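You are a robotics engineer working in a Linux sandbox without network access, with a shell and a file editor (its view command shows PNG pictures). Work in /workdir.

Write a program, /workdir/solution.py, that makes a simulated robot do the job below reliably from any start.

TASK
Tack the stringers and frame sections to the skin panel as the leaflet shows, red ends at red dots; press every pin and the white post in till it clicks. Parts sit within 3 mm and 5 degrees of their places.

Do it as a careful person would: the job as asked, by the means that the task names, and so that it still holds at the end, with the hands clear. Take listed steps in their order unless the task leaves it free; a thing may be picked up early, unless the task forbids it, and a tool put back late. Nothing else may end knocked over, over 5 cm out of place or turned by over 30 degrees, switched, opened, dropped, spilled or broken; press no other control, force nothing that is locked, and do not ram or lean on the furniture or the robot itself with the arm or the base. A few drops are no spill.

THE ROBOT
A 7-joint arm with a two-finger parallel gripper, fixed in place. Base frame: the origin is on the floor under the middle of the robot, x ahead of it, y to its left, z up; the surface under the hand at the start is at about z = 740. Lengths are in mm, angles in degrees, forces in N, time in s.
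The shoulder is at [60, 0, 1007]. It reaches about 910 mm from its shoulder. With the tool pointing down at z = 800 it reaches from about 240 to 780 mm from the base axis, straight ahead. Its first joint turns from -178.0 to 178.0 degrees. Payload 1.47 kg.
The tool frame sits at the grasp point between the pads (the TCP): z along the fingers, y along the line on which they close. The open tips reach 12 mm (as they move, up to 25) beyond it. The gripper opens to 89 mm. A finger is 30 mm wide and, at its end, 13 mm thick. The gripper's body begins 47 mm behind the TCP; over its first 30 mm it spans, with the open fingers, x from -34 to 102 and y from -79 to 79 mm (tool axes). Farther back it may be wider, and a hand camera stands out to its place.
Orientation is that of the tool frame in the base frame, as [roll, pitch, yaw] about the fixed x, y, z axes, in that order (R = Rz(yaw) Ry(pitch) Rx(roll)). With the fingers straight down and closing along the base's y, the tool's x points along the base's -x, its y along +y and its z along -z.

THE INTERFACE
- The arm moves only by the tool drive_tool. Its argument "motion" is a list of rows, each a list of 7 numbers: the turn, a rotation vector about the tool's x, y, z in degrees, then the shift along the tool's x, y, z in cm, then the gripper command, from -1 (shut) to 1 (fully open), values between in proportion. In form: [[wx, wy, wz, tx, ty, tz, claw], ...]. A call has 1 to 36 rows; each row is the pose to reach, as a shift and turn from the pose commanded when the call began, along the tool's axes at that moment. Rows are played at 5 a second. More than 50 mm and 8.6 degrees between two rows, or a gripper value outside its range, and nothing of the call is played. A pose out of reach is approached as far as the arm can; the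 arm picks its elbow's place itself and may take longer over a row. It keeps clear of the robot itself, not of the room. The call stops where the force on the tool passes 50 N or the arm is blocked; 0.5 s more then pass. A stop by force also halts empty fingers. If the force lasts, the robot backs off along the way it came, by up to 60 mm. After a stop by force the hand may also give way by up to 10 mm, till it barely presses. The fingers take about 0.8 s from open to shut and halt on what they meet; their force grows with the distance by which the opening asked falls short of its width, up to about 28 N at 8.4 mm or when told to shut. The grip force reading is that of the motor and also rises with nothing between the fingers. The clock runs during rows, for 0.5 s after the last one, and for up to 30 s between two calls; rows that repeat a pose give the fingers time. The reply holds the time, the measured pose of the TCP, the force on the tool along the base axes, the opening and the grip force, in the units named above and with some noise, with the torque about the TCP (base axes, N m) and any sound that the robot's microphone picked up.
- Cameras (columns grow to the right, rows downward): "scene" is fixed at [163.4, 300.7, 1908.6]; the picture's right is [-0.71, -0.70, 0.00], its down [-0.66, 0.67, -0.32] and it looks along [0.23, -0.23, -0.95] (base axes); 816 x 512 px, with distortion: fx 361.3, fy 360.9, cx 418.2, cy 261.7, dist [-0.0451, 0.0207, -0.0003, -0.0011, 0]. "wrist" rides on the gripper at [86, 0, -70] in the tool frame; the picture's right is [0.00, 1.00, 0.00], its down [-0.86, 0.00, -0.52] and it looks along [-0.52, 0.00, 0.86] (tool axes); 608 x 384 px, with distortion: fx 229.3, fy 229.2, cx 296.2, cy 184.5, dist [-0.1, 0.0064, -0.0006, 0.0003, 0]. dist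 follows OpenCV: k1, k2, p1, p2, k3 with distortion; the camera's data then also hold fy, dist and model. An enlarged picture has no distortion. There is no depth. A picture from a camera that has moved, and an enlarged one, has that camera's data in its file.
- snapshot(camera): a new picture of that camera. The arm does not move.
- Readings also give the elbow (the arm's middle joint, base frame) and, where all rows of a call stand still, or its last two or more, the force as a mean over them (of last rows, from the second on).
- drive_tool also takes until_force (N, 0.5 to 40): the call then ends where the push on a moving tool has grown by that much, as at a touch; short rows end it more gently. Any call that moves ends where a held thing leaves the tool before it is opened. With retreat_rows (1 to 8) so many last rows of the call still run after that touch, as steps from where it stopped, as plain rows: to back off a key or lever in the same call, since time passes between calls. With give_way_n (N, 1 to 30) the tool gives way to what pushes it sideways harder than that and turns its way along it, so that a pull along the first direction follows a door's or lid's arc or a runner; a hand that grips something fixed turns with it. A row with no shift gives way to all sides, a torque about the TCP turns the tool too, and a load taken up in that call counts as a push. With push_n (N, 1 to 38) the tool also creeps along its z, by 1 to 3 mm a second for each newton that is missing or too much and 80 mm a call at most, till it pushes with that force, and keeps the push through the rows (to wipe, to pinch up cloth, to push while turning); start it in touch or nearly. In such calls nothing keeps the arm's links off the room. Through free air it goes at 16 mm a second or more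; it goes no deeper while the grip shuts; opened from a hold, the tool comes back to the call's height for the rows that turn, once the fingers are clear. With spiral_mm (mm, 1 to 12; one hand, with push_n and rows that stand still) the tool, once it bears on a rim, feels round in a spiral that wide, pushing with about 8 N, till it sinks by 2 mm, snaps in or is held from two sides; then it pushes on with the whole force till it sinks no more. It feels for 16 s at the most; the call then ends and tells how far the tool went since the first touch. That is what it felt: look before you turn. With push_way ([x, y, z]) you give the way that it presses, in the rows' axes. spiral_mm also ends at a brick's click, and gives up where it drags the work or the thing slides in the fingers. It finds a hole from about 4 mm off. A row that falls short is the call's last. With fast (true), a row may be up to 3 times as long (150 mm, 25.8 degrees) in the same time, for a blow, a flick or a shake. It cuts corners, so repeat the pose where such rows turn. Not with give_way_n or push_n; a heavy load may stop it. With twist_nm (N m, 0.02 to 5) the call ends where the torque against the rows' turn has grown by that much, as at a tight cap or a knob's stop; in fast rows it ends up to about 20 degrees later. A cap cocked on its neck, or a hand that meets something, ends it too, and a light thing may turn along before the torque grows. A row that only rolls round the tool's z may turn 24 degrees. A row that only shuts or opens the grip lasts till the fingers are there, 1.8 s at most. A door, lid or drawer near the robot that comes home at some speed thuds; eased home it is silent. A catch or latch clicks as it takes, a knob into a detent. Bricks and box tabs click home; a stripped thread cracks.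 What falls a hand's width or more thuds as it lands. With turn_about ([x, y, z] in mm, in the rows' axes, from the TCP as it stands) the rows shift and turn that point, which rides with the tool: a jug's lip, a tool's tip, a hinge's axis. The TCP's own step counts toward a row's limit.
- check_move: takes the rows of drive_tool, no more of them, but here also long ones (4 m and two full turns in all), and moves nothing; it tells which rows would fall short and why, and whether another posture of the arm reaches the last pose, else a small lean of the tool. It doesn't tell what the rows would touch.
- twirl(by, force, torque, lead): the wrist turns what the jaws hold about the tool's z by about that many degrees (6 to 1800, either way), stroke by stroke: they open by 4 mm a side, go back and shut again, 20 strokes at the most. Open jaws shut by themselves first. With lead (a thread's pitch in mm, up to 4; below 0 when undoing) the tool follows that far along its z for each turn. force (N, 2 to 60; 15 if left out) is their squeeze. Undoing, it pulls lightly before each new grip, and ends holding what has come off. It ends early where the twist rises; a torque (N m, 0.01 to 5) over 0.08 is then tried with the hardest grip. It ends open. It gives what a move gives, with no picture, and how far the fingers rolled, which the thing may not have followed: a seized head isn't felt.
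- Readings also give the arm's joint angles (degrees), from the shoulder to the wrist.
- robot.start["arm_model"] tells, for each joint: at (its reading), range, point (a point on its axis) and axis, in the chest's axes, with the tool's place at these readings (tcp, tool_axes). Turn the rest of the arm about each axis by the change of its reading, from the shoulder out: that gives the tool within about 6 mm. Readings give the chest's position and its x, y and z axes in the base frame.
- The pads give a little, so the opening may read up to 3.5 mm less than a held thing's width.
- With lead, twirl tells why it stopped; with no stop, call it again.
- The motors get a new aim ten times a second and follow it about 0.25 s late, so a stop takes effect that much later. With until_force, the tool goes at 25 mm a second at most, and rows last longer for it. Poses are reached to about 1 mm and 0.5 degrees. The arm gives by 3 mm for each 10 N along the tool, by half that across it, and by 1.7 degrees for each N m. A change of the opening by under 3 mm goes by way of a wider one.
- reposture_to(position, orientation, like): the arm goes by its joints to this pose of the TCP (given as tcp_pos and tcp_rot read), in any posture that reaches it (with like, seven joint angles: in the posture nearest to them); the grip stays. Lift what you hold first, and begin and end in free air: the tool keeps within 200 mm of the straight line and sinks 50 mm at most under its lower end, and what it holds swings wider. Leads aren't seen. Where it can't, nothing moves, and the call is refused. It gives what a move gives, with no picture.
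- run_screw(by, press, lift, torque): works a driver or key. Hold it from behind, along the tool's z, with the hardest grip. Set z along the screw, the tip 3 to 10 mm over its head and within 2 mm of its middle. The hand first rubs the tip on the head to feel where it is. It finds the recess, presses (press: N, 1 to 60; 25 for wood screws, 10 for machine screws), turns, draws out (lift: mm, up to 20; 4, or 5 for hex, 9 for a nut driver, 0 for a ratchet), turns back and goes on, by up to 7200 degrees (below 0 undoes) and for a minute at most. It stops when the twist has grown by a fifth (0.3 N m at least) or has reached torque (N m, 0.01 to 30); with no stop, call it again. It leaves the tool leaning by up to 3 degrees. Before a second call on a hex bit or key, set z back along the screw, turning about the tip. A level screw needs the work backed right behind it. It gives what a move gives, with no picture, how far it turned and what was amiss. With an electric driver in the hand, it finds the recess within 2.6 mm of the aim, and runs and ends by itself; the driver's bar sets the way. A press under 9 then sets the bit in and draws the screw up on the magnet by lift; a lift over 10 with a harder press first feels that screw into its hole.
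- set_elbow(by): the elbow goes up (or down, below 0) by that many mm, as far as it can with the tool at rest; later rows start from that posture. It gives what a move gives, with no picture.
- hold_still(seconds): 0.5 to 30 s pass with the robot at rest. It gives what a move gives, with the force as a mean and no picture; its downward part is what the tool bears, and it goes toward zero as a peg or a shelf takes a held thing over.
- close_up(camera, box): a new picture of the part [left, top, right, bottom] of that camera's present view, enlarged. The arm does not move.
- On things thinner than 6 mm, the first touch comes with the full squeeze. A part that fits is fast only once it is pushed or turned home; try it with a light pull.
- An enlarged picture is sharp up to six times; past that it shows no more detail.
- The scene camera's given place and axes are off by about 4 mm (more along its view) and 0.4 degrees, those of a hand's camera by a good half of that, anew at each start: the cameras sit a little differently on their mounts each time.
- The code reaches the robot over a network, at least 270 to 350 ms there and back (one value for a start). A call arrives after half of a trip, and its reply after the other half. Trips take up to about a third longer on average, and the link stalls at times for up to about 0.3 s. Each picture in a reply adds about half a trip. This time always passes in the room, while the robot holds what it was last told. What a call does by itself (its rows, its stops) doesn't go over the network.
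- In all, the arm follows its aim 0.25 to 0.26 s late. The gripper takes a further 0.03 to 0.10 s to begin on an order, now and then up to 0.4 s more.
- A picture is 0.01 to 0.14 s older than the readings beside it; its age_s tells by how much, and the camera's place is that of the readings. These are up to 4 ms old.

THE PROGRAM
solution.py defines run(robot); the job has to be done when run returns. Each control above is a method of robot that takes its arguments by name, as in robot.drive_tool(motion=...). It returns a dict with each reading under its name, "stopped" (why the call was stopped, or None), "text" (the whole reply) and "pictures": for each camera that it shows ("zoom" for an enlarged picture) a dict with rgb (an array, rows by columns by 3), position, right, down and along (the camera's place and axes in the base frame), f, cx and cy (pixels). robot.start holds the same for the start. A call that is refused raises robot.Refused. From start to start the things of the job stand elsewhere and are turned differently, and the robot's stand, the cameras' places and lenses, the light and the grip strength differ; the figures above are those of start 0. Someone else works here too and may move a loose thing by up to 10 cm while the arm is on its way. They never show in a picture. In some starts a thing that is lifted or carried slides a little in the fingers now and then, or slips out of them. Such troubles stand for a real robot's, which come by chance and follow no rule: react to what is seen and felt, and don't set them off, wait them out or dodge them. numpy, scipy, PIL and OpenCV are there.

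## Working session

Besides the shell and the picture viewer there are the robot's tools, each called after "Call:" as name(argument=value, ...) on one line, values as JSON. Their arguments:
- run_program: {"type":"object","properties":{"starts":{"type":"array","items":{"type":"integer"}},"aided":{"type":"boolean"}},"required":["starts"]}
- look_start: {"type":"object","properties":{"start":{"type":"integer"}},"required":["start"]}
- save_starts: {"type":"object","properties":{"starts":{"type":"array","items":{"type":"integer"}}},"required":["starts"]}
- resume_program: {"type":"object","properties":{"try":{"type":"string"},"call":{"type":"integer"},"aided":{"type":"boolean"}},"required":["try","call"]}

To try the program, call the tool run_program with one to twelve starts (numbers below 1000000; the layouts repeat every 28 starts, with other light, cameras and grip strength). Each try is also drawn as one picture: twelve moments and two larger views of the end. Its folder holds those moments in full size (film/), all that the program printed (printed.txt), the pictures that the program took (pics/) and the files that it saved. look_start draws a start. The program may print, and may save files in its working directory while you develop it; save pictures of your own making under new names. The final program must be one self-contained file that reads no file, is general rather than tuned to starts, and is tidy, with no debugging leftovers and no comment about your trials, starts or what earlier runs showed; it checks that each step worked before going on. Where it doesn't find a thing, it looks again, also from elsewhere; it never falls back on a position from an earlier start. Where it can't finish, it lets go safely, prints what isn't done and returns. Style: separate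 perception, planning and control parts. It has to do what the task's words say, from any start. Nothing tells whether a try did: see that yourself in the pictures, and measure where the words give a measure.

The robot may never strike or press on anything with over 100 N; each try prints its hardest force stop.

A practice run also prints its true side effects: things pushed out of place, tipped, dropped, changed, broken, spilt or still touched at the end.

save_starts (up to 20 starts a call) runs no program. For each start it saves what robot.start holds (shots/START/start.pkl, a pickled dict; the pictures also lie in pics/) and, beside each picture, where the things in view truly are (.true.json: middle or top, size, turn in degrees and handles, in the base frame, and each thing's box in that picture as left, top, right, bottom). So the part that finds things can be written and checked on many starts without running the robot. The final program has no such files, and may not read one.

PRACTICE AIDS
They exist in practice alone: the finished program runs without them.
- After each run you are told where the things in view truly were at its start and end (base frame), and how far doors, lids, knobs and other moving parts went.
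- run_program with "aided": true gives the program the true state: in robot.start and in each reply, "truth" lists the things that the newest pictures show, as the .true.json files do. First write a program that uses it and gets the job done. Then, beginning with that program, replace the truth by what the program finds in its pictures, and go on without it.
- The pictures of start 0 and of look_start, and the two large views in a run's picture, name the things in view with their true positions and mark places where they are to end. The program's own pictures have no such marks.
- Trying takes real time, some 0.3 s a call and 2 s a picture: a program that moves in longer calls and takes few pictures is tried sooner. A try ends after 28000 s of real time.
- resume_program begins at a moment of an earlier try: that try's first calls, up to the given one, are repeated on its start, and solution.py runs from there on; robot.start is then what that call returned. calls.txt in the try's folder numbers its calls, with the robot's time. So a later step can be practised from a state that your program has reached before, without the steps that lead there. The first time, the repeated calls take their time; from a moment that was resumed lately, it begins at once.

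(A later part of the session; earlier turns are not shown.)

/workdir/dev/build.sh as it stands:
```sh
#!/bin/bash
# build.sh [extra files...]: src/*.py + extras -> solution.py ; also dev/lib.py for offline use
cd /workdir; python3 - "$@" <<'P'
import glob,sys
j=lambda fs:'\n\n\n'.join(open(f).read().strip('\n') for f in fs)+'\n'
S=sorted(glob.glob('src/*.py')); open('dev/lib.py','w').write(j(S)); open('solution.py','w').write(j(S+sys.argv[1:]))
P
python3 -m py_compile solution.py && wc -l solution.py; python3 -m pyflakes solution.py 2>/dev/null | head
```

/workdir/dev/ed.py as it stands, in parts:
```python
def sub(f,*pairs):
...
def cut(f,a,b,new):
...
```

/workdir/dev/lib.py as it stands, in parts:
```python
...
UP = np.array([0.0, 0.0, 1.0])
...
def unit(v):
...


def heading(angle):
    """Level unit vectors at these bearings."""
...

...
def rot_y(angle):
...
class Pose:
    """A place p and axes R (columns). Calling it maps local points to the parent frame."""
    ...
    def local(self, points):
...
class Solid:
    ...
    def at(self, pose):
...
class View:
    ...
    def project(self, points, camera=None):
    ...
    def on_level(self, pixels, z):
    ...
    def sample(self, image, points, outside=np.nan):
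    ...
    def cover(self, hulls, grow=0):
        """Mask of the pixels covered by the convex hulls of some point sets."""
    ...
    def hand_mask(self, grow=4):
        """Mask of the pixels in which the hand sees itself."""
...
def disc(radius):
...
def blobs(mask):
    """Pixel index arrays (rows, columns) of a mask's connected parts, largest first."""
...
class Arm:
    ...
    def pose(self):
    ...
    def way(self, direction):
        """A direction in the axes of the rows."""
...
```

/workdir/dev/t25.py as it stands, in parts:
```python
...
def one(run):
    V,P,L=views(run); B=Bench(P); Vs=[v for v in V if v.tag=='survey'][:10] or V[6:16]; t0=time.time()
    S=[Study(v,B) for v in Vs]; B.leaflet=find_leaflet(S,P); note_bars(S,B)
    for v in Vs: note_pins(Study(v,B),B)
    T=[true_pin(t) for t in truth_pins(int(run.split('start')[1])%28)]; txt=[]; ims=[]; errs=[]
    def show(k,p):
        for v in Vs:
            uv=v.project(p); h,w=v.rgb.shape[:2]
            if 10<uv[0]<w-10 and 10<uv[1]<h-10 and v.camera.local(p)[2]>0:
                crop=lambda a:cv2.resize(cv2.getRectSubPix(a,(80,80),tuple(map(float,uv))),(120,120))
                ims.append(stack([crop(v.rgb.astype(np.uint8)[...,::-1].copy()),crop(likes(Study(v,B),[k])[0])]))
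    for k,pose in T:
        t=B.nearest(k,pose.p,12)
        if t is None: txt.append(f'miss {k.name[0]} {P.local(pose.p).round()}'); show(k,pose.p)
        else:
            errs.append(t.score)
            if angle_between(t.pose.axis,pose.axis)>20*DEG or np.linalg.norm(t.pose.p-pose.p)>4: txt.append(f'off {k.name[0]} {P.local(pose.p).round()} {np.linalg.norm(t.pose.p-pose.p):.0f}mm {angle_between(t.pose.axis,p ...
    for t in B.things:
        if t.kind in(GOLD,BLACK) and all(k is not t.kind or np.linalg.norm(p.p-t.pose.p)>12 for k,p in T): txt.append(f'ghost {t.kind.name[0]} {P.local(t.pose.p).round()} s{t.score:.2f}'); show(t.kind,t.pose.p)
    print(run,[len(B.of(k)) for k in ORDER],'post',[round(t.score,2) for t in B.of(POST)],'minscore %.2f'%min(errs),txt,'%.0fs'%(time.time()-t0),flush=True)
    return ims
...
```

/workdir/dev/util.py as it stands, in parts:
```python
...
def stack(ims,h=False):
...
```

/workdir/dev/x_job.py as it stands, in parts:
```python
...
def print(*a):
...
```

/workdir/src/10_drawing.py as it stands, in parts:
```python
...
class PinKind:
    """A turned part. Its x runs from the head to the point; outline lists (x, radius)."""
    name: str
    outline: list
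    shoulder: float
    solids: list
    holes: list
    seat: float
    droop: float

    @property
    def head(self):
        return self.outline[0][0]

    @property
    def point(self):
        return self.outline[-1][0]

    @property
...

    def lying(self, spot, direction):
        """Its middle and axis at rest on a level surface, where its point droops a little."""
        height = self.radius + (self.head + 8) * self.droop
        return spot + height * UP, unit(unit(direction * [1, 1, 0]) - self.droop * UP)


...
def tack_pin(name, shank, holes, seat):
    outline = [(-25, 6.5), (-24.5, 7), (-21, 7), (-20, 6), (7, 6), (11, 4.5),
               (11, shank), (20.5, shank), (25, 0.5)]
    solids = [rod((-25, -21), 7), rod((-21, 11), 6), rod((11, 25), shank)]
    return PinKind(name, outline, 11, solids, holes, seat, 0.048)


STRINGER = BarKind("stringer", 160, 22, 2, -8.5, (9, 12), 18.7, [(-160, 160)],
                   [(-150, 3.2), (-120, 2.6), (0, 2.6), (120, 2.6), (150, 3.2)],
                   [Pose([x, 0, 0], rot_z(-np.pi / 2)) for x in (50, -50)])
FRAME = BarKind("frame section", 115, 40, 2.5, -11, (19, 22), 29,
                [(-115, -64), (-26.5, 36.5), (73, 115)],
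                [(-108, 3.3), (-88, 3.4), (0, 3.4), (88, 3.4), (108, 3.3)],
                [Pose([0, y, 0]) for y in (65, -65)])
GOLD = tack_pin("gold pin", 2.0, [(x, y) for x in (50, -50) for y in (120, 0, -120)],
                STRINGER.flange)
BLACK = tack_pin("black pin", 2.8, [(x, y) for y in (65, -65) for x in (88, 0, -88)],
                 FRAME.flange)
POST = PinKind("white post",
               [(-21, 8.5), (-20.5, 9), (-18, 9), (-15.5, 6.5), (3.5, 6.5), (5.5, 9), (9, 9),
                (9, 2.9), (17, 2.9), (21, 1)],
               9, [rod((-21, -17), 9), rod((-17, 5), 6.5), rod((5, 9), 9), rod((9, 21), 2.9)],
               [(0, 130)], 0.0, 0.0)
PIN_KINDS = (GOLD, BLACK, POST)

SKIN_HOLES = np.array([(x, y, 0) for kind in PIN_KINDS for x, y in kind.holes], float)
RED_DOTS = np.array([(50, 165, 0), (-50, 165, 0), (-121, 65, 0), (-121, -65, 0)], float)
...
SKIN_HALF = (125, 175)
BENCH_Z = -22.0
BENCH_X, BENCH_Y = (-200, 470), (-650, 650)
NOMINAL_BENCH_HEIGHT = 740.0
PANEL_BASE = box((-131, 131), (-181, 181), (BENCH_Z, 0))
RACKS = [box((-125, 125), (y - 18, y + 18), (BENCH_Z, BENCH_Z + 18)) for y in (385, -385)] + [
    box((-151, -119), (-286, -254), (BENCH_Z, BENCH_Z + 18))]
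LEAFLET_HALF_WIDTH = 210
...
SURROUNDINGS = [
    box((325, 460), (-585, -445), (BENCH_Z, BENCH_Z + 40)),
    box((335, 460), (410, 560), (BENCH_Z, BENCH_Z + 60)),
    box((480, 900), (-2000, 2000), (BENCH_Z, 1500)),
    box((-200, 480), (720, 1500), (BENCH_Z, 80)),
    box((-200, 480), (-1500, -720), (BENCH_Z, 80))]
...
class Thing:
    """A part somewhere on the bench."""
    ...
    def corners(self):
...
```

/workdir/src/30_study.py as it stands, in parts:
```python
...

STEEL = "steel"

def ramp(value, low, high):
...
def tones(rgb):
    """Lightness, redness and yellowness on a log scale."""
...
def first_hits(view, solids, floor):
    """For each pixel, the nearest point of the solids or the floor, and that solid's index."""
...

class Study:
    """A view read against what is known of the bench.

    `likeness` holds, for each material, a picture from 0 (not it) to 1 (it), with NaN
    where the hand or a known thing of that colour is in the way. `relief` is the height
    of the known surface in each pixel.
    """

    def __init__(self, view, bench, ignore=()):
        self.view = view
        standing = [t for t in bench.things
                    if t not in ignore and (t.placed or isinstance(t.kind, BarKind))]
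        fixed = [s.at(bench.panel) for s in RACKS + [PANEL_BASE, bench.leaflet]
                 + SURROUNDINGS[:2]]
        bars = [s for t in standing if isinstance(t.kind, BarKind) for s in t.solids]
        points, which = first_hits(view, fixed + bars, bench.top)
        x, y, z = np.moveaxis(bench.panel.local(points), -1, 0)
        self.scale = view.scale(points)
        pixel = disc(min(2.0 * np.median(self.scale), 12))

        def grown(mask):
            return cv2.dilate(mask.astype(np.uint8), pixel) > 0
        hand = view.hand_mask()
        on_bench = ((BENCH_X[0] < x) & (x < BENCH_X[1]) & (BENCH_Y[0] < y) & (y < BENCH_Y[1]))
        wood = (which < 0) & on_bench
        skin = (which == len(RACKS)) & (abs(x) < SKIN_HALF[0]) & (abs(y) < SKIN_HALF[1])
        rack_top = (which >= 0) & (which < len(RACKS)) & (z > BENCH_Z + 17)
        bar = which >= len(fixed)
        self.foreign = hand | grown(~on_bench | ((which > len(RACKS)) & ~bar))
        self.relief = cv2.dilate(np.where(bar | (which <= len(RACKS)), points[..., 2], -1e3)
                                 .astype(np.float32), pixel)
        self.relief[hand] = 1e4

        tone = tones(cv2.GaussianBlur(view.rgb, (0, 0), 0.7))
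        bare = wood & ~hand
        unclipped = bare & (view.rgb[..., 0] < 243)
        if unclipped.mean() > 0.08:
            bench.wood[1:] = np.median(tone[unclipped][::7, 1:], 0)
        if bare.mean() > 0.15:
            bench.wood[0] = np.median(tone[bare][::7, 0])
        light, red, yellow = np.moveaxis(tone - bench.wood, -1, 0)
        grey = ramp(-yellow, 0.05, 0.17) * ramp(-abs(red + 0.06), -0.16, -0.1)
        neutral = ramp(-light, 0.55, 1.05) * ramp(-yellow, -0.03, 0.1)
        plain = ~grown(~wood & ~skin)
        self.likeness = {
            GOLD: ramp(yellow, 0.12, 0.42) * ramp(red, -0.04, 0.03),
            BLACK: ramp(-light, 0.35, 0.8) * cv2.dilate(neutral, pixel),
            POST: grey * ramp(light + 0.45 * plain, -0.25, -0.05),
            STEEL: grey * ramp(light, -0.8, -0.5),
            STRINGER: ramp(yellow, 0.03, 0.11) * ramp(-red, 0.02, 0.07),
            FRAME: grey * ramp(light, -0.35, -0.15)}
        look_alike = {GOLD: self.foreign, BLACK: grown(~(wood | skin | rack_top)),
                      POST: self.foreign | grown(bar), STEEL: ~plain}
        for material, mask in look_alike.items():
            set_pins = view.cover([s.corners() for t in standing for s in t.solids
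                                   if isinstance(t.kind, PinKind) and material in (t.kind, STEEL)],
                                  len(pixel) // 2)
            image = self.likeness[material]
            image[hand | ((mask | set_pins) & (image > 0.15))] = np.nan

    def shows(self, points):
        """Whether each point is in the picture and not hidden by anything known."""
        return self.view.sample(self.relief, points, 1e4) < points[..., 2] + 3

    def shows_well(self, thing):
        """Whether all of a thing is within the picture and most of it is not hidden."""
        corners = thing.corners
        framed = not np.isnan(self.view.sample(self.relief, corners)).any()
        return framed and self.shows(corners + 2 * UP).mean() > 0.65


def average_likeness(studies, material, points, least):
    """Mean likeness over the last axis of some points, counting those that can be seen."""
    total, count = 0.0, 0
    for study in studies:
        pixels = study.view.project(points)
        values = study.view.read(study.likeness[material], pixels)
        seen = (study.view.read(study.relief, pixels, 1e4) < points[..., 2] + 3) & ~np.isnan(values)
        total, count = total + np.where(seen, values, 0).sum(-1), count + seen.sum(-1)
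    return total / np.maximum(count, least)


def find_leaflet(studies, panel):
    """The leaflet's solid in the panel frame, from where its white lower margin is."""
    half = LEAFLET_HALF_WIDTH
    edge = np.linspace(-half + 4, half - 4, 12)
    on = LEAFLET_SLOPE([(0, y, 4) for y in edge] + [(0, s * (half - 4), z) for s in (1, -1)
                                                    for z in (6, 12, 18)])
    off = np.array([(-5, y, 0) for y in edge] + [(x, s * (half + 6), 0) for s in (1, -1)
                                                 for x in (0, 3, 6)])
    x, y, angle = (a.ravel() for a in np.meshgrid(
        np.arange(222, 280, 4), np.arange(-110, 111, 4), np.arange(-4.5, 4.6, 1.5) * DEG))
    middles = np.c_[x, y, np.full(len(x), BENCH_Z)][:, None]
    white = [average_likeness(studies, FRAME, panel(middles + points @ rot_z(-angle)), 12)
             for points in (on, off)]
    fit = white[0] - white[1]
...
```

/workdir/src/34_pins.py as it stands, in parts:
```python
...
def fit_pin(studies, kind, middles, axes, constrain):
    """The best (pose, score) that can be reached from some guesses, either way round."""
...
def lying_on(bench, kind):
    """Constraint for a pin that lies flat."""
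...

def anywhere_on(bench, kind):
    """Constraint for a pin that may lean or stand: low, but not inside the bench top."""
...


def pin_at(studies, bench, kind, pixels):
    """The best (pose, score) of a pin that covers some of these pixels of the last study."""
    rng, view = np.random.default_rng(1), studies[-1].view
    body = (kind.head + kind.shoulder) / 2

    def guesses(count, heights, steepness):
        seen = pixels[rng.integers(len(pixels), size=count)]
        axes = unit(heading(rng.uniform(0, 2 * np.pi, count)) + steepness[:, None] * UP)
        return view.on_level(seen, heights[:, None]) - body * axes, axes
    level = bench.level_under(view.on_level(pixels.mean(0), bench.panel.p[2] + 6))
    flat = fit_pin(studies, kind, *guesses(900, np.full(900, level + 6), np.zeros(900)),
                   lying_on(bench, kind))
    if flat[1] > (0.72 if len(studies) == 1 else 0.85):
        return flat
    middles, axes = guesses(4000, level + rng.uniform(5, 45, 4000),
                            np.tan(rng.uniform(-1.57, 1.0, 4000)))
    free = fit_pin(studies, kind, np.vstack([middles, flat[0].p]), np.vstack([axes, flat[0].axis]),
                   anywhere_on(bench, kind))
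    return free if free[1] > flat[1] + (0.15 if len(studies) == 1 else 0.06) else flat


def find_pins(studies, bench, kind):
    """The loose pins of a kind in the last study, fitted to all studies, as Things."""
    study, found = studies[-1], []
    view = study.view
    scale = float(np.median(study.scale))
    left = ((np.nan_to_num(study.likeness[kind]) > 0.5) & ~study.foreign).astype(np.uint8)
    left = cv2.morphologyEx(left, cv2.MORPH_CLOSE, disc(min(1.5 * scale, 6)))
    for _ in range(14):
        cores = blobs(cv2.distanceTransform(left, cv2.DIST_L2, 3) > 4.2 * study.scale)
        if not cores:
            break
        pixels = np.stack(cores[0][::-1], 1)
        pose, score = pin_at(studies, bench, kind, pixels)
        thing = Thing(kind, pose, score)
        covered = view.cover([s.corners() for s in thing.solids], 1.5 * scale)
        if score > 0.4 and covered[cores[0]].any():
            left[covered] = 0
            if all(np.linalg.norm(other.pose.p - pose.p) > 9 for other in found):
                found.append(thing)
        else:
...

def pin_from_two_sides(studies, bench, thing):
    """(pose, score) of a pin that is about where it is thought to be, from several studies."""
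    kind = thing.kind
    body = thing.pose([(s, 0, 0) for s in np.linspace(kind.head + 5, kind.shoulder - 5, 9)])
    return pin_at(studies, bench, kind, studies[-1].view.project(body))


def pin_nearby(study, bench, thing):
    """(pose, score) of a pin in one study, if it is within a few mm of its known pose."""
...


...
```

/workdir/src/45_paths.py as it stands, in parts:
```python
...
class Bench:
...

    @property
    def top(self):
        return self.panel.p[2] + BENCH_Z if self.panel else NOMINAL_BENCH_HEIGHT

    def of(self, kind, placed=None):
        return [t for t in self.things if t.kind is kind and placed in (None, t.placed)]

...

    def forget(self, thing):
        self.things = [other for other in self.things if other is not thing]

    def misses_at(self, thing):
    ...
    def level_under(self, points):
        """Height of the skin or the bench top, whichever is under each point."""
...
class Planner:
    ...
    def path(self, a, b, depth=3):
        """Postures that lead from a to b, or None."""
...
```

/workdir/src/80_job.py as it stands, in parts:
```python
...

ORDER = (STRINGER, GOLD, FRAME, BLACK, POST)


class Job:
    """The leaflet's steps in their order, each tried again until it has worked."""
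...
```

View /workdir/pics/a.png

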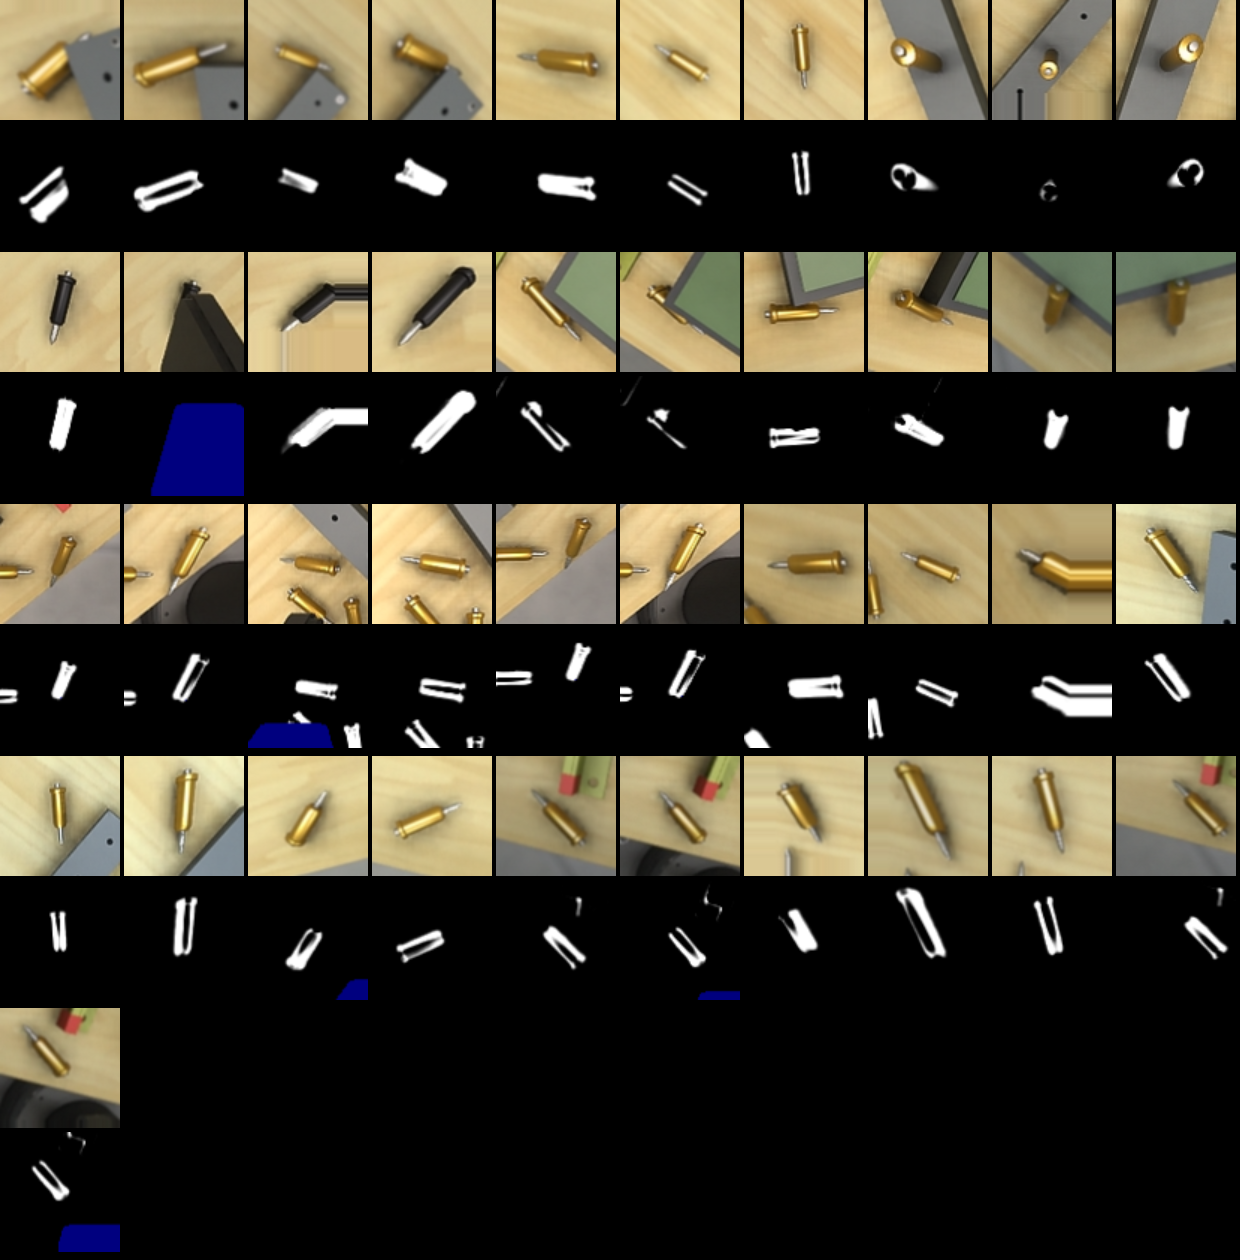

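```bash
cd /workdir; cat dev/ed.py; cp -r src /tmp/src_v1; python3 - <<'P'
import sys; sys.path.insert(0,'dev')
from ed import *
f='src/30_study.py'
sub(f,'STEEL = "steel"','STEEL, PAPER = "steel", "paper"')
cut(f,'class Study:','    def shows(self, points):','''class Study:
    """A view read against what is known of the bench.

    `likeness` holds, for each material, a picture from 0 (not it) to 1 (it), with NaN
    where the hand or a known thing of that colour is in the way. `relief` is the height
    of the known surface in each pixel.
    """

    def __init__(self, view, bench, ignore=()):
        self.view = view
        known = [t for t in bench.things
                 if t not in ignore and (t.placed or isinstance(t.kind, BarKind))]
        fixed = [s.at(bench.panel) for s in RACKS + [PANEL_BASE, bench.leaflet]
                 + SURROUNDINGS[:2]]
        plates = [(s, t.kind) for t in known if isinstance(t.kind, BarKind) for s in t.solids]
        points, which = first_hits(view, fixed + [s for s, _ in plates], bench.top)
        x, y, z = np.moveaxis(bench.panel.local(points), -1, 0)
        self.scale = view.scale(points)
        self.pixels_per_mm = min(float(np.median(self.scale)), 6.0)

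        hand = view.hand_mask()
        on_bench = ((BENCH_X[0] < x) & (x < BENCH_X[1]) & (BENCH_Y[0] < y) & (y < BENCH_Y[1]))
        wood = (which < 0) & on_bench
        skin = (which == len(RACKS)) & (abs(x) < SKIN_HALF[0]) & (abs(y) < SKIN_HALF[1])
        fixture = (which >= 0) & (which <= len(RACKS))
        rack_top = fixture & (which < len(RACKS)) & (z > BENCH_Z + 17)
        bar = {kind: np.isin(which, [len(fixed) + i for i, (_, k) in enumerate(plates) if k is kind])
               for kind in (STRINGER, FRAME)}
        bars = bar[STRINGER] | bar[FRAME]
        self.foreign = hand | self.grown(~(wood | fixture | bars))
        self.relief = cv2.dilate(np.where(bars | (which <= len(RACKS)), points[..., 2], -1e3)
                                 .astype(np.float32), disc(2 * self.pixels_per_mm))
        self.relief[hand] = 1e4

        self.tone = tones(cv2.GaussianBlur(view.rgb, (0, 0), 0.7))
        bare = wood & ~hand
        unclipped = bare & (view.rgb[..., 0] < 243)
        if unclipped.mean() > 0.08:
            bench.wood[1:] = np.median(self.tone[unclipped][::7, 1:], 0)
        if bare.mean() > 0.15:
            bench.wood[0] = np.median(self.tone[bare][::7, 0])
        plain = ~self.grown(~wood & ~skin)
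        self.likeness = self.materials(self.tone - bench.wood, plain, ~self.grown(~fixture))

        look_alike = {GOLD: self.foreign, BLACK: self.grown(~(wood | skin | rack_top)),
                      POST: self.foreign | self.grown(bars), STEEL: ~plain,
                      STRINGER: self.foreign | self.grown(bar[STRINGER]),
                      FRAME: self.grown(~(wood | skin | bar[STRINGER]))}
        for material, mask in look_alike.items():
            set_pins = view.cover([s.corners() for t in known for s in t.solids
                                   if isinstance(t.kind, PinKind) and material in (t.kind, STEEL)],
                                  2 * self.pixels_per_mm)
            image = self.likeness[material]
            image[hand | ((mask | set_pins) & (image > 0.15))] = np.nan

    def grown(self, mask):
        return cv2.dilate(mask.astype(np.uint8), disc(2 * self.pixels_per_mm)) > 0

    def materials(self, tone, plain, unlike_wood):
        """Likeness pictures from the tones, which are taken against the wood's."""
        light, red, yellow = np.moveaxis(tone, -1, 0)
        not_green = ramp(red, -0.23, -0.16)
        grey = ramp(-yellow, 0.05, 0.17) * ramp(-abs(red + 0.06), -0.16, -0.1)
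        sooty = ramp(-light, 0.55, 1.05) * ramp(-yellow, -0.03, 0.1) * not_green
        brass = np.where(unlike_wood, ramp(yellow, -0.15, 0.05) * ramp(red, -0.09, -0.02),
                         ramp(yellow, 0.12, 0.42) * ramp(red, -0.04, 0.03))
        gleam = (cv2.morphologyEx(brass, cv2.MORPH_CLOSE, disc(3.8 * self.pixels_per_mm))
                 * ramp(light, -0.45, -0.25))
        return {GOLD: np.maximum(brass, gleam),
                BLACK: (ramp(-light, 0.35, 0.8) * not_green
                        * cv2.dilate(sooty, disc(2 * self.pixels_per_mm))),
                POST: grey * ramp(light + 0.45 * plain, -0.25, -0.05),
                STEEL: grey * ramp(light, -0.8, -0.5),
                PAPER: grey * ramp(light, -0.35, -0.15),
                STRINGER: ramp(yellow, 0.03, 0.11) * ramp(-red, 0.02, 0.07) * not_green,
                FRAME: grey * ramp(light, -1.2, -0.85)}

''')
cut(f,'    def shows_well(self, thing):','def average_likeness','''    def frames(self, thing):
        """Whether all of a thing is within the picture and most of it is clear of the hand."""
        relief = self.view.sample(self.relief, thing.corners)
        return not np.isnan(relief).any() and (relief < 1e3).mean() > 0.8

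    def shows_well(self, thing):
        return self.frames(thing) and self.shows(thing.corners + 2 * UP).mean() > 0.65


''')
sub(f,'average_likeness(studies, FRAME, panel','average_likeness(studies, PAPER, panel')
f='src/34_pins.py'
sub(f,'''def anywhere_on(bench, kind):''','''def standing_in_rack(bench, kind):
    """Constraint for a pin that stands in a hole of a rack."""
    holes = np.array([bench.panel(place.p) for place in kind.rack_places])

    def constrain(middles, axes):
        nearest = holes[np.linalg.norm(middles[:, None] - holes, axis=2).argmin(1)]
        return nearest + np.clip(middles - nearest, -2, 2) * [1, 1, 0], np.zeros_like(axes) - UP
    return constrain


def anywhere_on(bench, kind):''')
cut(f,'def pin_at(','def pin_from_two_sides','''def pin_at(studies, bench, kind, pixels):
    """The best (pose, score) of a pin that covers some of these pixels of the last study."""
    rng, view = np.random.default_rng(1), studies[-1].view
    body = (kind.head + kind.shoulder) / 2

    def guesses(count, heights, steepness):
        seen = pixels[rng.integers(len(pixels), size=count)]
        axes = unit(heading(rng.uniform(0, 2 * np.pi, count)) + steepness[:, None] * UP)
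        return view.on_level(seen, heights[:, None]) - body * axes, axes
    level = bench.level_under(view.on_level(pixels.mean(0), bench.panel.p[2] + 6))
    best = fit_pin(studies, kind, *guesses(900, np.full(900, level + 6), np.zeros(900)),
                   lying_on(bench, kind))
    if best[1] > (0.72 if len(studies) == 1 else 0.85):
        return best
    middles, axes = guesses(4000, level + rng.uniform(5, 45, 4000),
                            np.tan(rng.uniform(-1.57, 1.57, 4000)))
    rack = standing_in_rack(bench, kind)
    near_a_hole = np.linalg.norm(rack(middles, axes)[0] - middles, axis=1) < 10
    if near_a_hole.any():
        best = max(best, fit_pin(studies, kind, middles[near_a_hole], axes[near_a_hole], rack),
                   key=lambda fit: fit[1])
    free = fit_pin(studies, kind, np.vstack([middles, best[0].p]), np.vstack([axes, best[0].axis]),
                   anywhere_on(bench, kind))
    return free if free[1] > best[1] + (0.15 if len(studies) == 1 else 0.06) else best


def find_pins(study, bench, kind):
    """The loose pins of a kind in a study, as Things."""
    view, found, scale = study.view, [], study.pixels_per_mm
    left = ((np.nan_to_num(study.likeness[kind]) > 0.5) & ~study.foreign).astype(np.uint8)
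    left = cv2.morphologyEx(left, cv2.MORPH_CLOSE, disc(1.5 * scale))
    for _ in range(14):
        cores = blobs(cv2.distanceTransform(left, cv2.DIST_L2, 3) > 3.8 * study.scale)
        if not cores:
            break
        pixels = np.stack(cores[0][::-1], 1)
        thing = Thing(kind, *pin_at([study], bench, kind, pixels))
        covered = view.cover([s.corners() for s in thing.solids], 1.5 * scale)
        if thing.score > 0.4 and covered[cores[0]].any():
            left[covered] = 0
            if all(np.linalg.norm(other.pose.p - thing.pose.p) > 9 for other in found):
                found.append(thing)
        else:
            core = np.zeros_like(left)
            core[cores[0]] = 1
            left[cv2.dilate(core, disc(4 * scale)) > 0] = 0
    return found


def pin_body(thing):
    """Points along the axis of a pin's thick part."""
    kind = thing.kind
    return thing.pose([(s, 0, 0) for s in np.linspace(kind.head + 5, kind.shoulder - 5, 9)])


def note_pins(study, bench):
    """Bring the bench's loose pins up to date with what a study shows."""
    def overlap(a, b):
        seen = study.view.project(np.array([pin_body(a)[4], pin_body(b)[4]]))
        return np.linalg.norm(seen[0] - seen[1]) < 10 * study.view.scale(a.pose.p)

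    for kind in PIN_KINDS:
        for old in filter(study.shows_well, bench.of(kind, placed=False)):
            if average_likeness([study], kind, pin_body(old) + 6 * UP, 1) < 0.3:
                bench.forget(old)
        if not bench.lacks(kind):
            continue
        for thing in filter(study.frames, find_pins(study, bench, kind)):
            rivals = [old for old in bench.of(kind, placed=False) if overlap(thing, old)]
            if bench.may_lie(thing) and (study.shows_well(thing) or not rivals):
                bench.forget(*rivals)
                bench.things.append(thing)


''')
cut(f,'def pin_from_two_sides','def pin_nearby','''def pin_from_two_sides(studies, bench, thing):
    """(pose, score) of a pin that is about where it is thought to be, from several studies."""
    return pin_at(studies, bench, thing.kind, studies[-1].view.project(pin_body(thing)))


''')
f='src/10_drawing.py'
sub(f,'''    seat: float
    droop: float
''','''    seat: float
    droop: float
    rack_holes: list
''')
sub(f,'''    def lying(self, spot''','''    @property
    def rack_places(self):
        return [Pose([x, y, RACK_Z + self.shoulder], rot_y(np.pi / 2)) for x, y in self.rack_holes]

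    def lying(self, spot''')
sub(f,'''    return PinKind(name, outline, 11, solids, holes, seat, 0.048)''','''    rack_holes = [(x, y) for y in (385, -385) for x in range(-105, 106, 42)]
    return PinKind(name, outline, 11, solids, holes, seat, 0.048, rack_holes)''')
sub(f,'[(0, 130)], 0.0, 0.0)','[(0, 130)], 0.0, 0.0, [(-135, -270)])')
sub(f,'BENCH_Z = -22.0\n','BENCH_Z, RACK_Z = -22.0, -4.0\n')
sub(f,'''(y - 18, y + 18), (BENCH_Z, BENCH_Z + 18))''','''(y - 18, y + 18), (BENCH_Z, RACK_Z))''','''(-286, -254), (BENCH_Z, BENCH_Z + 18))''','''(-286, -254), (BENCH_Z, RACK_Z))''')
sub('src/30_study.py','(z > BENCH_Z + 17)','(z > RACK_Z - 1)')
f='src/45_paths.py'
sub(f,'''    def forget(self, thing):
        self.things = [other for other in self.things if other is not thing]
''','''    def lacks(self, kind):
        """How many of a kind are still to be set."""
        return len(kind.places) - len(self.of(kind, placed=True))

    def may_lie(self, thing):
        """Whether a loose thing can be where it seems: only those in work get on the panel."""
        in_work = next(filter(self.lacks, ORDER), None)
        return thing.kind is in_work or self.level_under(thing.pose.p) == self.top

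    def forget(self, *things):
        self.things = [other for other in self.things if other not in things]
''')
sub('src/80_job.py','ORDER = (STRINGER, GOLD, FRAME, BLACK, POST)\n\n\n','')
sub('src/10_drawing.py','PIN_KINDS = (GOLD, BLACK, POST)\n','PIN_KINDS = (GOLD, BLACK, POST)\nORDER = (STRINGER, GOLD, FRAME, BLACK, POST)\n')
P
dev/build.sh; OMP_NUM_THREADS=1 python3 dev/t25.py
```

```text
def sub(f,*pairs):
    f='/workdir/src/'+f if '/' not in f else f
    s=open(f).read()
    for a,b in zip(pairs[::2],pairs[1::2]):
        assert s.count(a)==1,(s.count(a),a)
        s=s.replace(a,b)
    open(f,'w').write(s)
def cut(f,a,b,new):
    f='/workdir/src/'+f; s=open(f).read(); i=s.index(a); j=s.index(b,i+1) if b else len(s)
    open(f,'w').write(s[:i]+new+s[j:])
2119 solution.py
021_start0 [2, 6, 2, 6, 1] post [np.float64(0.78)] minscore 0.79 ['off b [ -66. -423.  -16.] 5mm 7deg s0.89'] 10s
021_start1 [2, 5, 2, 6, 1] post [np.float64(0.94)] minscore 0.67 ['miss g [127. 414. -16.]'] 11s
021_start2 [2, 5, 2, 6, 1] post [np.float64(0.91)] minscore 0.71 ['miss g [228. 403. -16.]', 'off b [ -84. -216.  -16.] 1mm 175deg s0.93'] 13s
021_start6 [2, 4, 2, 5, 1] post [np.float64(0.93)] minscore 0.90 ['miss g [173. 480. -15.]', 'miss g [ 22. 384.   7.]', 'miss b [ -46. -491.  -15.]', 'ghost g [-139.  176.  -16.] s0.82'] 15s
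021_start7 [2, 5, 2, 6, 1] post [np.float64(0.89)] minscore 0.73 ['miss g [-148.  122.   -6.]', 'off b [ 175. -163.  -16.] 1mm 175deg s0.87'] 14s
021_start8 [2, 5, 2, 6, 1] post [np.float64(0.94)] minscore 0.86 ['miss g [-186.  355.  -16.]', 'miss g [-75. 437. -16.]', 'off g [-109.  466.  -16.] 1mm 174deg s0.90', 'ghost g [-181.  368.   14.] s0.72'] 13s
020_start3 [2, 5, 2, 6, 1] post [np.float64(0.93)] minscore 0.87 ['miss g [221. 364. -16.]'] 13s
042_start33 [2, 5, 2, 6, 1] post [np.float64(0.88)] minscore 0.85 ['miss g [ 93. 431. -16.]'] 15s
017_start10 [2, 5, 2, 6, 1] post [np.float64(0.98)] minscore 0.83 ['miss g [-152.  505.  -16.]'] 10s
017_start5 [2, 5, 2, 6, 1] post [np.float64(0.75)] minscore 0.78 ['miss g [-169.  321.  -16.]', 'miss g [-30. 497. -16.]', 'ghost g [-170.  323.   23.] s0.74'] 12sTraceback (most recent call last):
  File "<stdin>", line 5, in <module>
  File "/workdir/dev/ed.py", line 9, in cut
    f='/workdir/src/'+f; s=open(f).read(); i=s.index(a); j=s.index(b,i+1) if b else len(s)
                           ~~~~^^^
FileNotFoundError: [Errno 2] No such file or directory: '/workdir/src/src/30_study.py'
```

```bash
cd /workdir; sed -i "s#    f='/workdir/src/'+f; s=open(f).read(); i=#    f='/workdir/src/'+f if '/' not in f else f; s=open(f).read(); i=#" dev/ed.py; cat > /tmp/e1.py <<'P'
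import sys; sys.path.insert(0,'dev')
from ed import *
f='30_study.py'
cut(f,'class Study:','    def shows(self, points):','''class Study:
    """A view read against what is known of the bench.

    `likeness` holds, for each material, a picture from 0 (not it) to 1 (it), with NaN
    where the hand or a known thing of that colour is in the way. `relief` is the height
    of the known surface in each pixel.
    """

    def __init__(self, view, bench, ignore=()):
        self.view = view
        known = [t for t in bench.things
                 if t not in ignore and (t.placed or isinstance(t.kind, BarKind))]
        fixed = [s.at(bench.panel) for s in RACKS + [PANEL_BASE, bench.leaflet]
                 + SURROUNDINGS[:2]]
        plates = [(s, t.kind) for t in known if isinstance(t.kind, BarKind) for s in t.solids]
        points, which = first_hits(view, fixed + [s for s, _ in plates], bench.top)
        x, y, z = np.moveaxis(bench.panel.local(points), -1, 0)
        self.scale = view.scale(points)
        self.pixels_per_mm = min(float(np.median(self.scale)), 6.0)

        hand = view.hand_mask()
        on_bench = ((BENCH_X[0] < x) & (x < BENCH_X[1]) & (BENCH_Y[0] < y) & (y < BENCH_Y[1]))
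        wood = (which < 0) & on_bench
        skin = (which == len(RACKS)) & (abs(x) < SKIN_HALF[0]) & (abs(y) < SKIN_HALF[1])
        fixture = (which >= 0) & (which <= len(RACKS))
        rack_top = fixture & (which < len(RACKS)) & (z > RACK_Z - 1)
        stringers = np.isin(which - len(fixed),
                            [i for i, (_, kind) in enumerate(plates) if kind is STRINGER])
        bars = which >= len(fixed)
        self.foreign = hand | self.grown(~(wood | fixture | bars))
        self.relief = cv2.dilate(np.where(bars | (which <= len(RACKS)), points[..., 2], -1e3)
                                 .astype(np.float32), disc(2 * self.pixels_per_mm))
        self.relief[hand] = 1e4

        self.tone = tones(cv2.GaussianBlur(view.rgb, (0, 0), 0.7))
        bare = wood & ~hand
        unclipped = bare & (view.rgb[..., 0] < 243)
        if unclipped.mean() > 0.08:
            bench.wood[1:] = np.median(self.tone[unclipped][::7, 1:], 0)
        if bare.mean() > 0.15:
            bench.wood[0] = np.median(self.tone[bare][::7, 0])
        plain = ~self.grown(~wood & ~skin)
        self.likeness = self.materials(self.tone - bench.wood, plain, ~self.grown(~fixture))

        look_alike = {GOLD: self.foreign, BLACK: self.grown(~(wood | skin | rack_top)),
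                      POST: self.foreign | self.grown(bars), STEEL: ~plain,
                      STRINGER: self.foreign | self.grown(stringers),
                      FRAME: self.grown(~(wood | skin | stringers))}
        for material, mask in look_alike.items():
            set_pins = view.cover([s.corners() for t in known for s in t.solids
                                   if isinstance(t.kind, PinKind) and material in (t.kind, STEEL)],
                                  2 * self.pixels_per_mm)
            image = self.likeness[material]
            image[hand | ((mask | set_pins) & (image > 0.15))] = np.nan

    def grown(self, mask):
        return cv2.dilate(mask.astype(np.uint8), disc(2 * self.pixels_per_mm)) > 0

    def materials(self, tone, plain, unlike_wood):
        """Likeness pictures from the tones, which are taken against the wood's."""
        light, red, yellow = np.moveaxis(tone, -1, 0)
        not_green = ramp(red, -0.23, -0.16)
        grey = ramp(-yellow, 0.05, 0.17) * ramp(-abs(red + 0.06), -0.16, -0.1)
        sooty = ramp(-light, 0.55, 1.05) * ramp(-yellow, -0.03, 0.1) * not_green
        brass = np.where(unlike_wood, ramp(yellow, -0.15, 0.05) * ramp(red, -0.09, -0.02),
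                         ramp(yellow, 0.12, 0.42) * ramp(red, -0.04, 0.03))
        gleam = (cv2.morphologyEx(brass, cv2.MORPH_CLOSE, disc(3.8 * self.pixels_per_mm))
                 * ramp(light, -0.45, -0.25))
        return {GOLD: np.maximum(brass, gleam),
                BLACK: (ramp(-light, 0.35, 0.8) * not_green
                        * cv2.dilate(sooty, disc(2 * self.pixels_per_mm))),
                POST: grey * ramp(light + 0.45 * plain, -0.25, -0.05),
                STEEL: grey * ramp(light, -0.8, -0.5),
                PAPER: grey * ramp(light, -0.35, -0.15),
                STRINGER: ramp(yellow, 0.03, 0.11) * ramp(-red, 0.02, 0.07) * not_green,
                FRAME: grey * ramp(light, -1.2, -0.85)}

''')
cut(f,'    def shows_well(self, thing):','def average_likeness','''    def frames(self, thing):
        """Whether all of a thing is within the picture and most of it is clear of the hand."""
        relief = self.view.sample(self.relief, thing.corners)
        return not np.isnan(relief).any() and (relief < 1e3).mean() > 0.8

    def shows_well(self, thing):
        return self.frames(thing) and self.shows(thing.corners + 2 * UP).mean() > 0.65


''')
sub(f,'average_likeness(studies, FRAME, panel','average_likeness(studies, PAPER, panel')
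f='34_pins.py'
sub(f,'''def anywhere_on(bench, kind):''','''def standing_in_rack(bench, kind):
    """Constraint for a pin that stands in a hole of a rack."""
    holes = np.array([bench.panel(place.p) for place in kind.rack_places])

    def constrain(middles, axes):
        nearest = holes[np.linalg.norm(middles[:, None] - holes, axis=2).argmin(1)]
        return nearest + np.clip(middles - nearest, -2, 2) * [1, 1, 0], np.zeros_like(axes) - UP
    return constrain


def anywhere_on(bench, kind):''')
cut(f,'def pin_at(','def pin_nearby','''def pin_at(studies, bench, kind, pixels):
    """The best (pose, score) of a pin that covers some of these pixels of the last study."""
    rng, view = np.random.default_rng(1), studies[-1].view
    body = (kind.head + kind.shoulder) / 2

    def guesses(count, heights, steepness):
        seen = pixels[rng.integers(len(pixels), size=count)]
        axes = unit(heading(rng.uniform(0, 2 * np.pi, count)) + steepness[:, None] * UP)
        return view.on_level(seen, heights[:, None]) - body * axes, axes
    level = bench.level_under(view.on_level(pixels.mean(0), bench.panel.p[2] + 6))
    best = fit_pin(studies, kind, *guesses(900, np.full(900, level + 6), np.zeros(900)),
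                   lying_on(bench, kind))
    if best[1] > (0.72 if len(studies) == 1 else 0.85):
        return best
    middles, axes = guesses(4000, level + rng.uniform(5, 45, 4000),
                            np.tan(rng.uniform(-1.57, 1.57, 4000)))
    rack = standing_in_rack(bench, kind)
    near_a_hole = np.linalg.norm(rack(middles, axes)[0] - middles, axis=1) < 10
    if near_a_hole.any():
        best = max(best, fit_pin(studies, kind, middles[near_a_hole], axes[near_a_hole], rack),
                   key=lambda fit: fit[1])
    free = fit_pin(studies, kind, np.vstack([middles, best[0].p]), np.vstack([axes, best[0].axis]),
                   anywhere_on(bench, kind))
    return free if free[1] > best[1] + (0.15 if len(studies) == 1 else 0.06) else best


def find_pins(study, bench, kind):
    """The loose pins of a kind in a study, as Things."""
    view, found, scale = study.view, [], study.pixels_per_mm
    left = ((np.nan_to_num(study.likeness[kind]) > 0.5) & ~study.foreign).astype(np.uint8)
    left = cv2.morphologyEx(left, cv2.MORPH_CLOSE, disc(1.5 * scale))
    for _ in range(14):
        cores = blobs(cv2.distanceTransform(left, cv2.DIST_L2, 3) > 3.8 * study.scale)
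        if not cores:
            break
        pixels = np.stack(cores[0][::-1], 1)
        thing = Thing(kind, *pin_at([study], bench, kind, pixels))
        covered = view.cover([s.corners() for s in thing.solids], 1.5 * scale)
        if thing.score > 0.4 and covered[cores[0]].any():
            left[covered] = 0
            if all(np.linalg.norm(other.pose.p - thing.pose.p) > 9 for other in found):
                found.append(thing)
        else:
            core = np.zeros_like(left)
            core[cores[0]] = 1
            left[cv2.dilate(core, disc(4 * scale)) > 0] = 0
    return found


def pin_body(thing):
    """Points along the axis of a pin's thick part."""
    kind = thing.kind
    return thing.pose([(s, 0, 0) for s in np.linspace(kind.head + 5, kind.shoulder - 5, 9)])


def note_pins(study, bench):
    """Bring the bench's loose pins up to date with what a study shows."""
    def overlap(a, b):
        seen = study.view.project(np.array([pin_body(a)[4], pin_body(b)[4]]))
        return np.linalg.norm(seen[0] - seen[1]) < 10 * study.view.scale(a.pose.p)

    for kind in PIN_KINDS:
        for old in filter(study.shows_well, bench.of(kind, placed=False)):
            sight = unit(study.view.camera.p - old.pose.p)
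            if average_likeness([study], kind, pin_body(old) + 6 * sight, 1) < 0.3:
                bench.forget(old)
        if not bench.lacks(kind):
            continue
        for thing in filter(study.frames, find_pins(study, bench, kind)):
            rivals = [old for old in bench.of(kind, placed=False) if overlap(thing, old)]
            if bench.may_lie(thing) and (study.shows_well(thing) or not rivals):
                bench.forget(*rivals)
                bench.things.append(thing)


def pin_from_two_sides(studies, bench, thing):
    """(pose, score) of a pin that is about where it is thought to be, from several studies."""
    return pin_at(studies, bench, thing.kind, studies[-1].view.project(pin_body(thing)))


''')
f='10_drawing.py'
sub(f,'''    seat: float
    droop: float
''','''    seat: float
    droop: float
    rack_holes: list
''')
sub(f,'''    def lying(self, spot''','''    @property
    def rack_places(self):
        return [Pose([x, y, RACK_Z + self.shoulder], rot_y(np.pi / 2)) for x, y in self.rack_holes]

    def lying(self, spot''')
sub(f,'''    return PinKind(name, outline, 11, solids, holes, seat, 0.048)''','''    rack_holes = [(x, y) for y in (385, -385) for x in range(-105, 106, 42)]
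    return PinKind(name, outline, 11, solids, holes, seat, 0.048, rack_holes)''')
sub(f,'[(0, 130)], 0.0, 0.0)','[(0, 130)], 0.0, 0.0, [(-135, -270)])')
sub(f,'BENCH_Z = -22.0\n','BENCH_Z, RACK_Z = -22.0, -4.0\n')
sub(f,'''(y - 18, y + 18), (BENCH_Z, BENCH_Z + 18))''','''(y - 18, y + 18), (BENCH_Z, RACK_Z))''','''(-286, -254), (BENCH_Z, BENCH_Z + 18))''','''(-286, -254), (BENCH_Z, RACK_Z))''')
f='45_paths.py'
sub(f,'''    def forget(self, thing):
        self.things = [other for other in self.things if other is not thing]
''','''    def lacks(self, kind):
        """How many of a kind are still to be set."""
        return len(kind.places) - len(self.of(kind, placed=True))

    def may_lie(self, thing):
        """Whether a loose thing can be where it seems: only those in work get on the panel."""
        in_work = next(filter(self.lacks, ORDER), None)
        return thing.kind is in_work or self.level_under(thing.pose.p) == self.top

    def forget(self, *things):
        self.things = [other for other in self.things if other not in things]
''')
sub('80_job.py','ORDER = (STRINGER, GOLD, FRAME, BLACK, POST)\n\n\n','')
sub('10_drawing.py','PIN_KINDS = (GOLD, BLACK, POST)\n','PIN_KINDS = (GOLD, BLACK, POST)\nORDER = (STRINGER, GOLD, FRAME, BLACK, POST)\n')
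P
python3 /tmp/e1.py && dev/build.sh && OMP_NUM_THREADS=1 python3 dev/t25.py
```

```text
2176 solution.py
021_start0 [2, 6, 2, 7, 3] post [np.float64(0.53), np.float64(0.53), np.float64(0.78)] minscore 0.80 ['off b [ -66. -423.  -16.] 5mm 7deg s0.89', 'ghost b [ 101. -387.    3.] s0.54'] 12s
021_start1 [2, 6, 2, 7, 1] post [np.float64(0.94)] minscore 0.73 ['ghost b [  98. -390.    6.] s0.52'] 10s
021_start2 [2, 6, 2, 6, 1] post [np.float64(0.91)] minscore 0.73 ['off b [ -84. -216.  -16.] 1mm 175deg s0.93'] 7s
021_start6 [2, 6, 2, 7, 1] post [np.float64(0.93)] minscore 0.88 ['ghost b [  60. -387.    3.] s0.60', 'ghost g [-139.  176.  -16.] s0.82'] 10s
021_start8 [2, 6, 2, 7, 2] post [np.float64(0.52), np.float64(0.94)] minscore 0.85 ['off g [-109.  466.  -16.] 1mm 175deg s0.92', 'ghost b [ -63. -375.   12.] s0.56'] 8s
021_start7 [2, 6, 2, 6, 1] post [np.float64(0.95)] minscore 0.75 ['miss g [-148.  122.   -6.]', 'off b [ 175. -163.  -16.] 1mm 175deg s0.87', 'ghost g [-135.  124.   -0.] s0.84'] 10s
020_start3 [2, 6, 2, 7, 1] post [np.float64(0.93)] minscore 0.88 ['ghost b [ 101. -389.    4.] s0.52'] 8s
042_start33 [2, 6, 2, 7, 1] post [np.float64(0.89)] minscore 0.86 ['ghost b [ 101. -387.    3.] s0.54'] 10s
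017_start10 [2, 6, 2, 7, 1] post [np.float64(0.98)] minscore 0.82 ['ghost b [  66. -391.   11.] s0.52'] 8s
017_start5 [2, 6, 2, 6, 4] post [np.float64(0.46), np.float64(0.44), np.float64(0.75), np.float64(0.45)] minscore 0.77 [] 10s
```

View /workdir/pics/a.png

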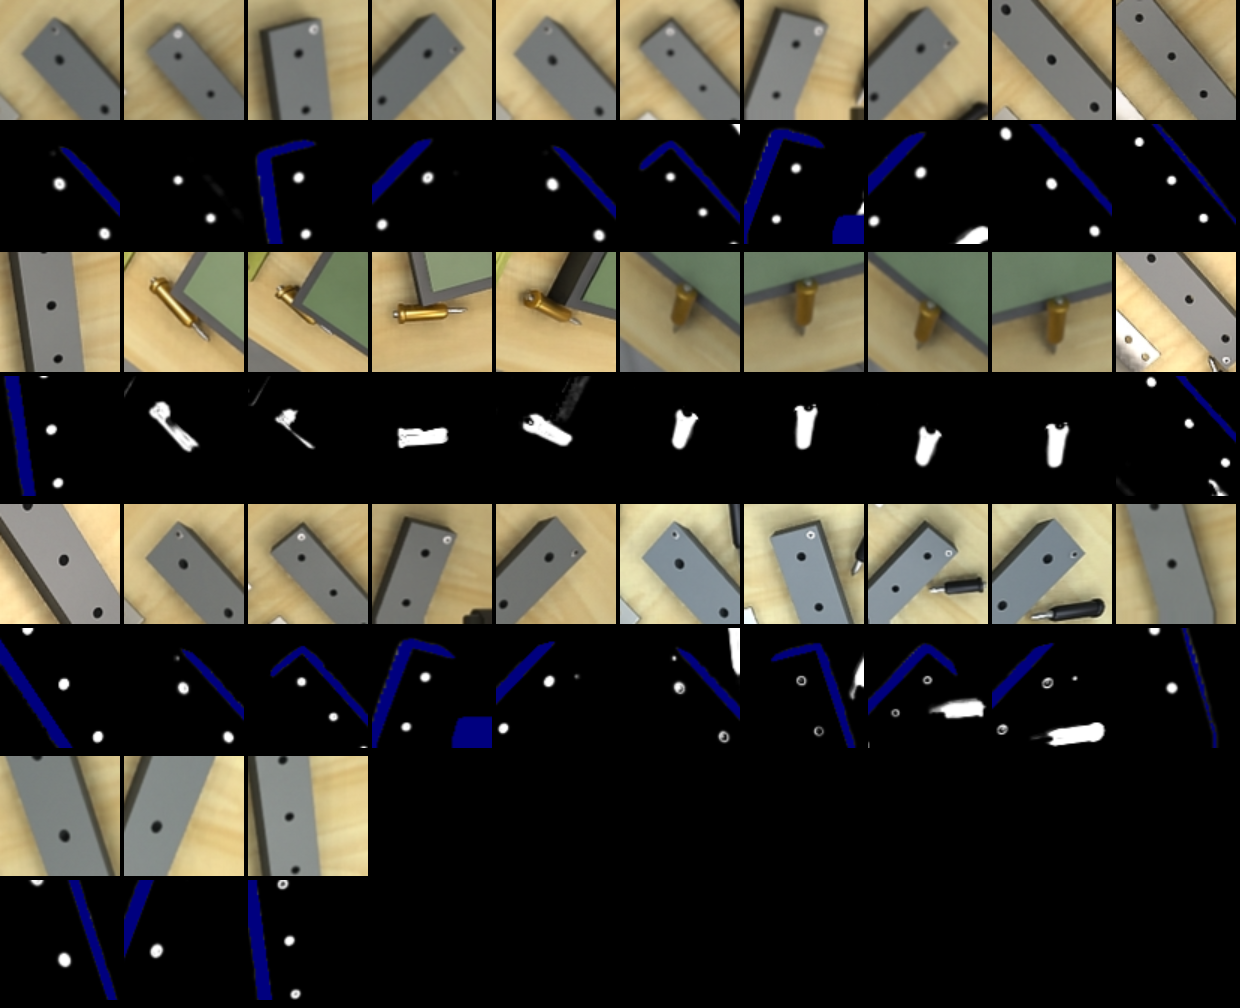

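```bash
cd /workdir; python3 - <<'P'
import sys; sys.path.insert(0,'dev')
from ed import *
sub('34_pins.py','> 3.8 * study.scale','> 4.3 * study.scale')
sub('30_study.py','not_green = ramp(red, -0.23, -0.16)','not_green = np.maximum(ramp(red, -0.23, -0.16), ramp(-light, 1.4, 1.7))')
sub('dev/t25.py',"    print(run,[len","    for t in sorted(B.of(POST),key=lambda t:-t.score)[1:]: txt.append(f'ghost w {P.local(t.pose.p).round()}'); show(POST,t.pose.p)\n    print(run,[len","[round(t.score,2) for t in B.of(POST)]","[float(round(t.score,2)) for t in B.of(POST)]")
P
dev/build.sh && OMP_NUM_THREADS=1 python3 dev/t25.py 021_start0 021_start8 017_start5 021_start6; python3 dev/t20.py | sed 's/np.float64//g' | awk '{printf "%s | ", $0} NR%3==0 {print ""}' | sed 's/042_start//g'
```

```text
2176 solution.py
021_start8 [2, 6, 2, 6, 1] post [0.94] minscore 0.85 ['off g [-109.  466.  -16.] 1mm 175deg s0.92'] 11s
021_start0 [2, 6, 2, 6, 1] post [0.78] minscore 0.80 ['off b [ -66. -423.  -16.] 5mm 7deg s0.89'] 13s
017_start5 [2, 6, 2, 6, 1] post [0.75] minscore 0.77 [] 9s
021_start6 [2, 6, 2, 6, 1] post [0.93] minscore 0.89 ['ghost g [-139.  177.  -16.] s0.82'] 12sTraceback (most recent call last):
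  File "/workdir/dev/t20.py", line 20, in <module>
    F=[t for t in find_pins([S],B,k) if np.linalg.norm(t.pose.p-pose.p)<30]
                  ~~~~~~~~~^^^^^^^^^
  File "/workdir/dev/lib.py", line 908, in find_pins
    view, found, scale = study.view, [], study.pixels_per_mm
                         ^^^^^^^^^^
AttributeError: 'list' object has no attribute 'view'
```

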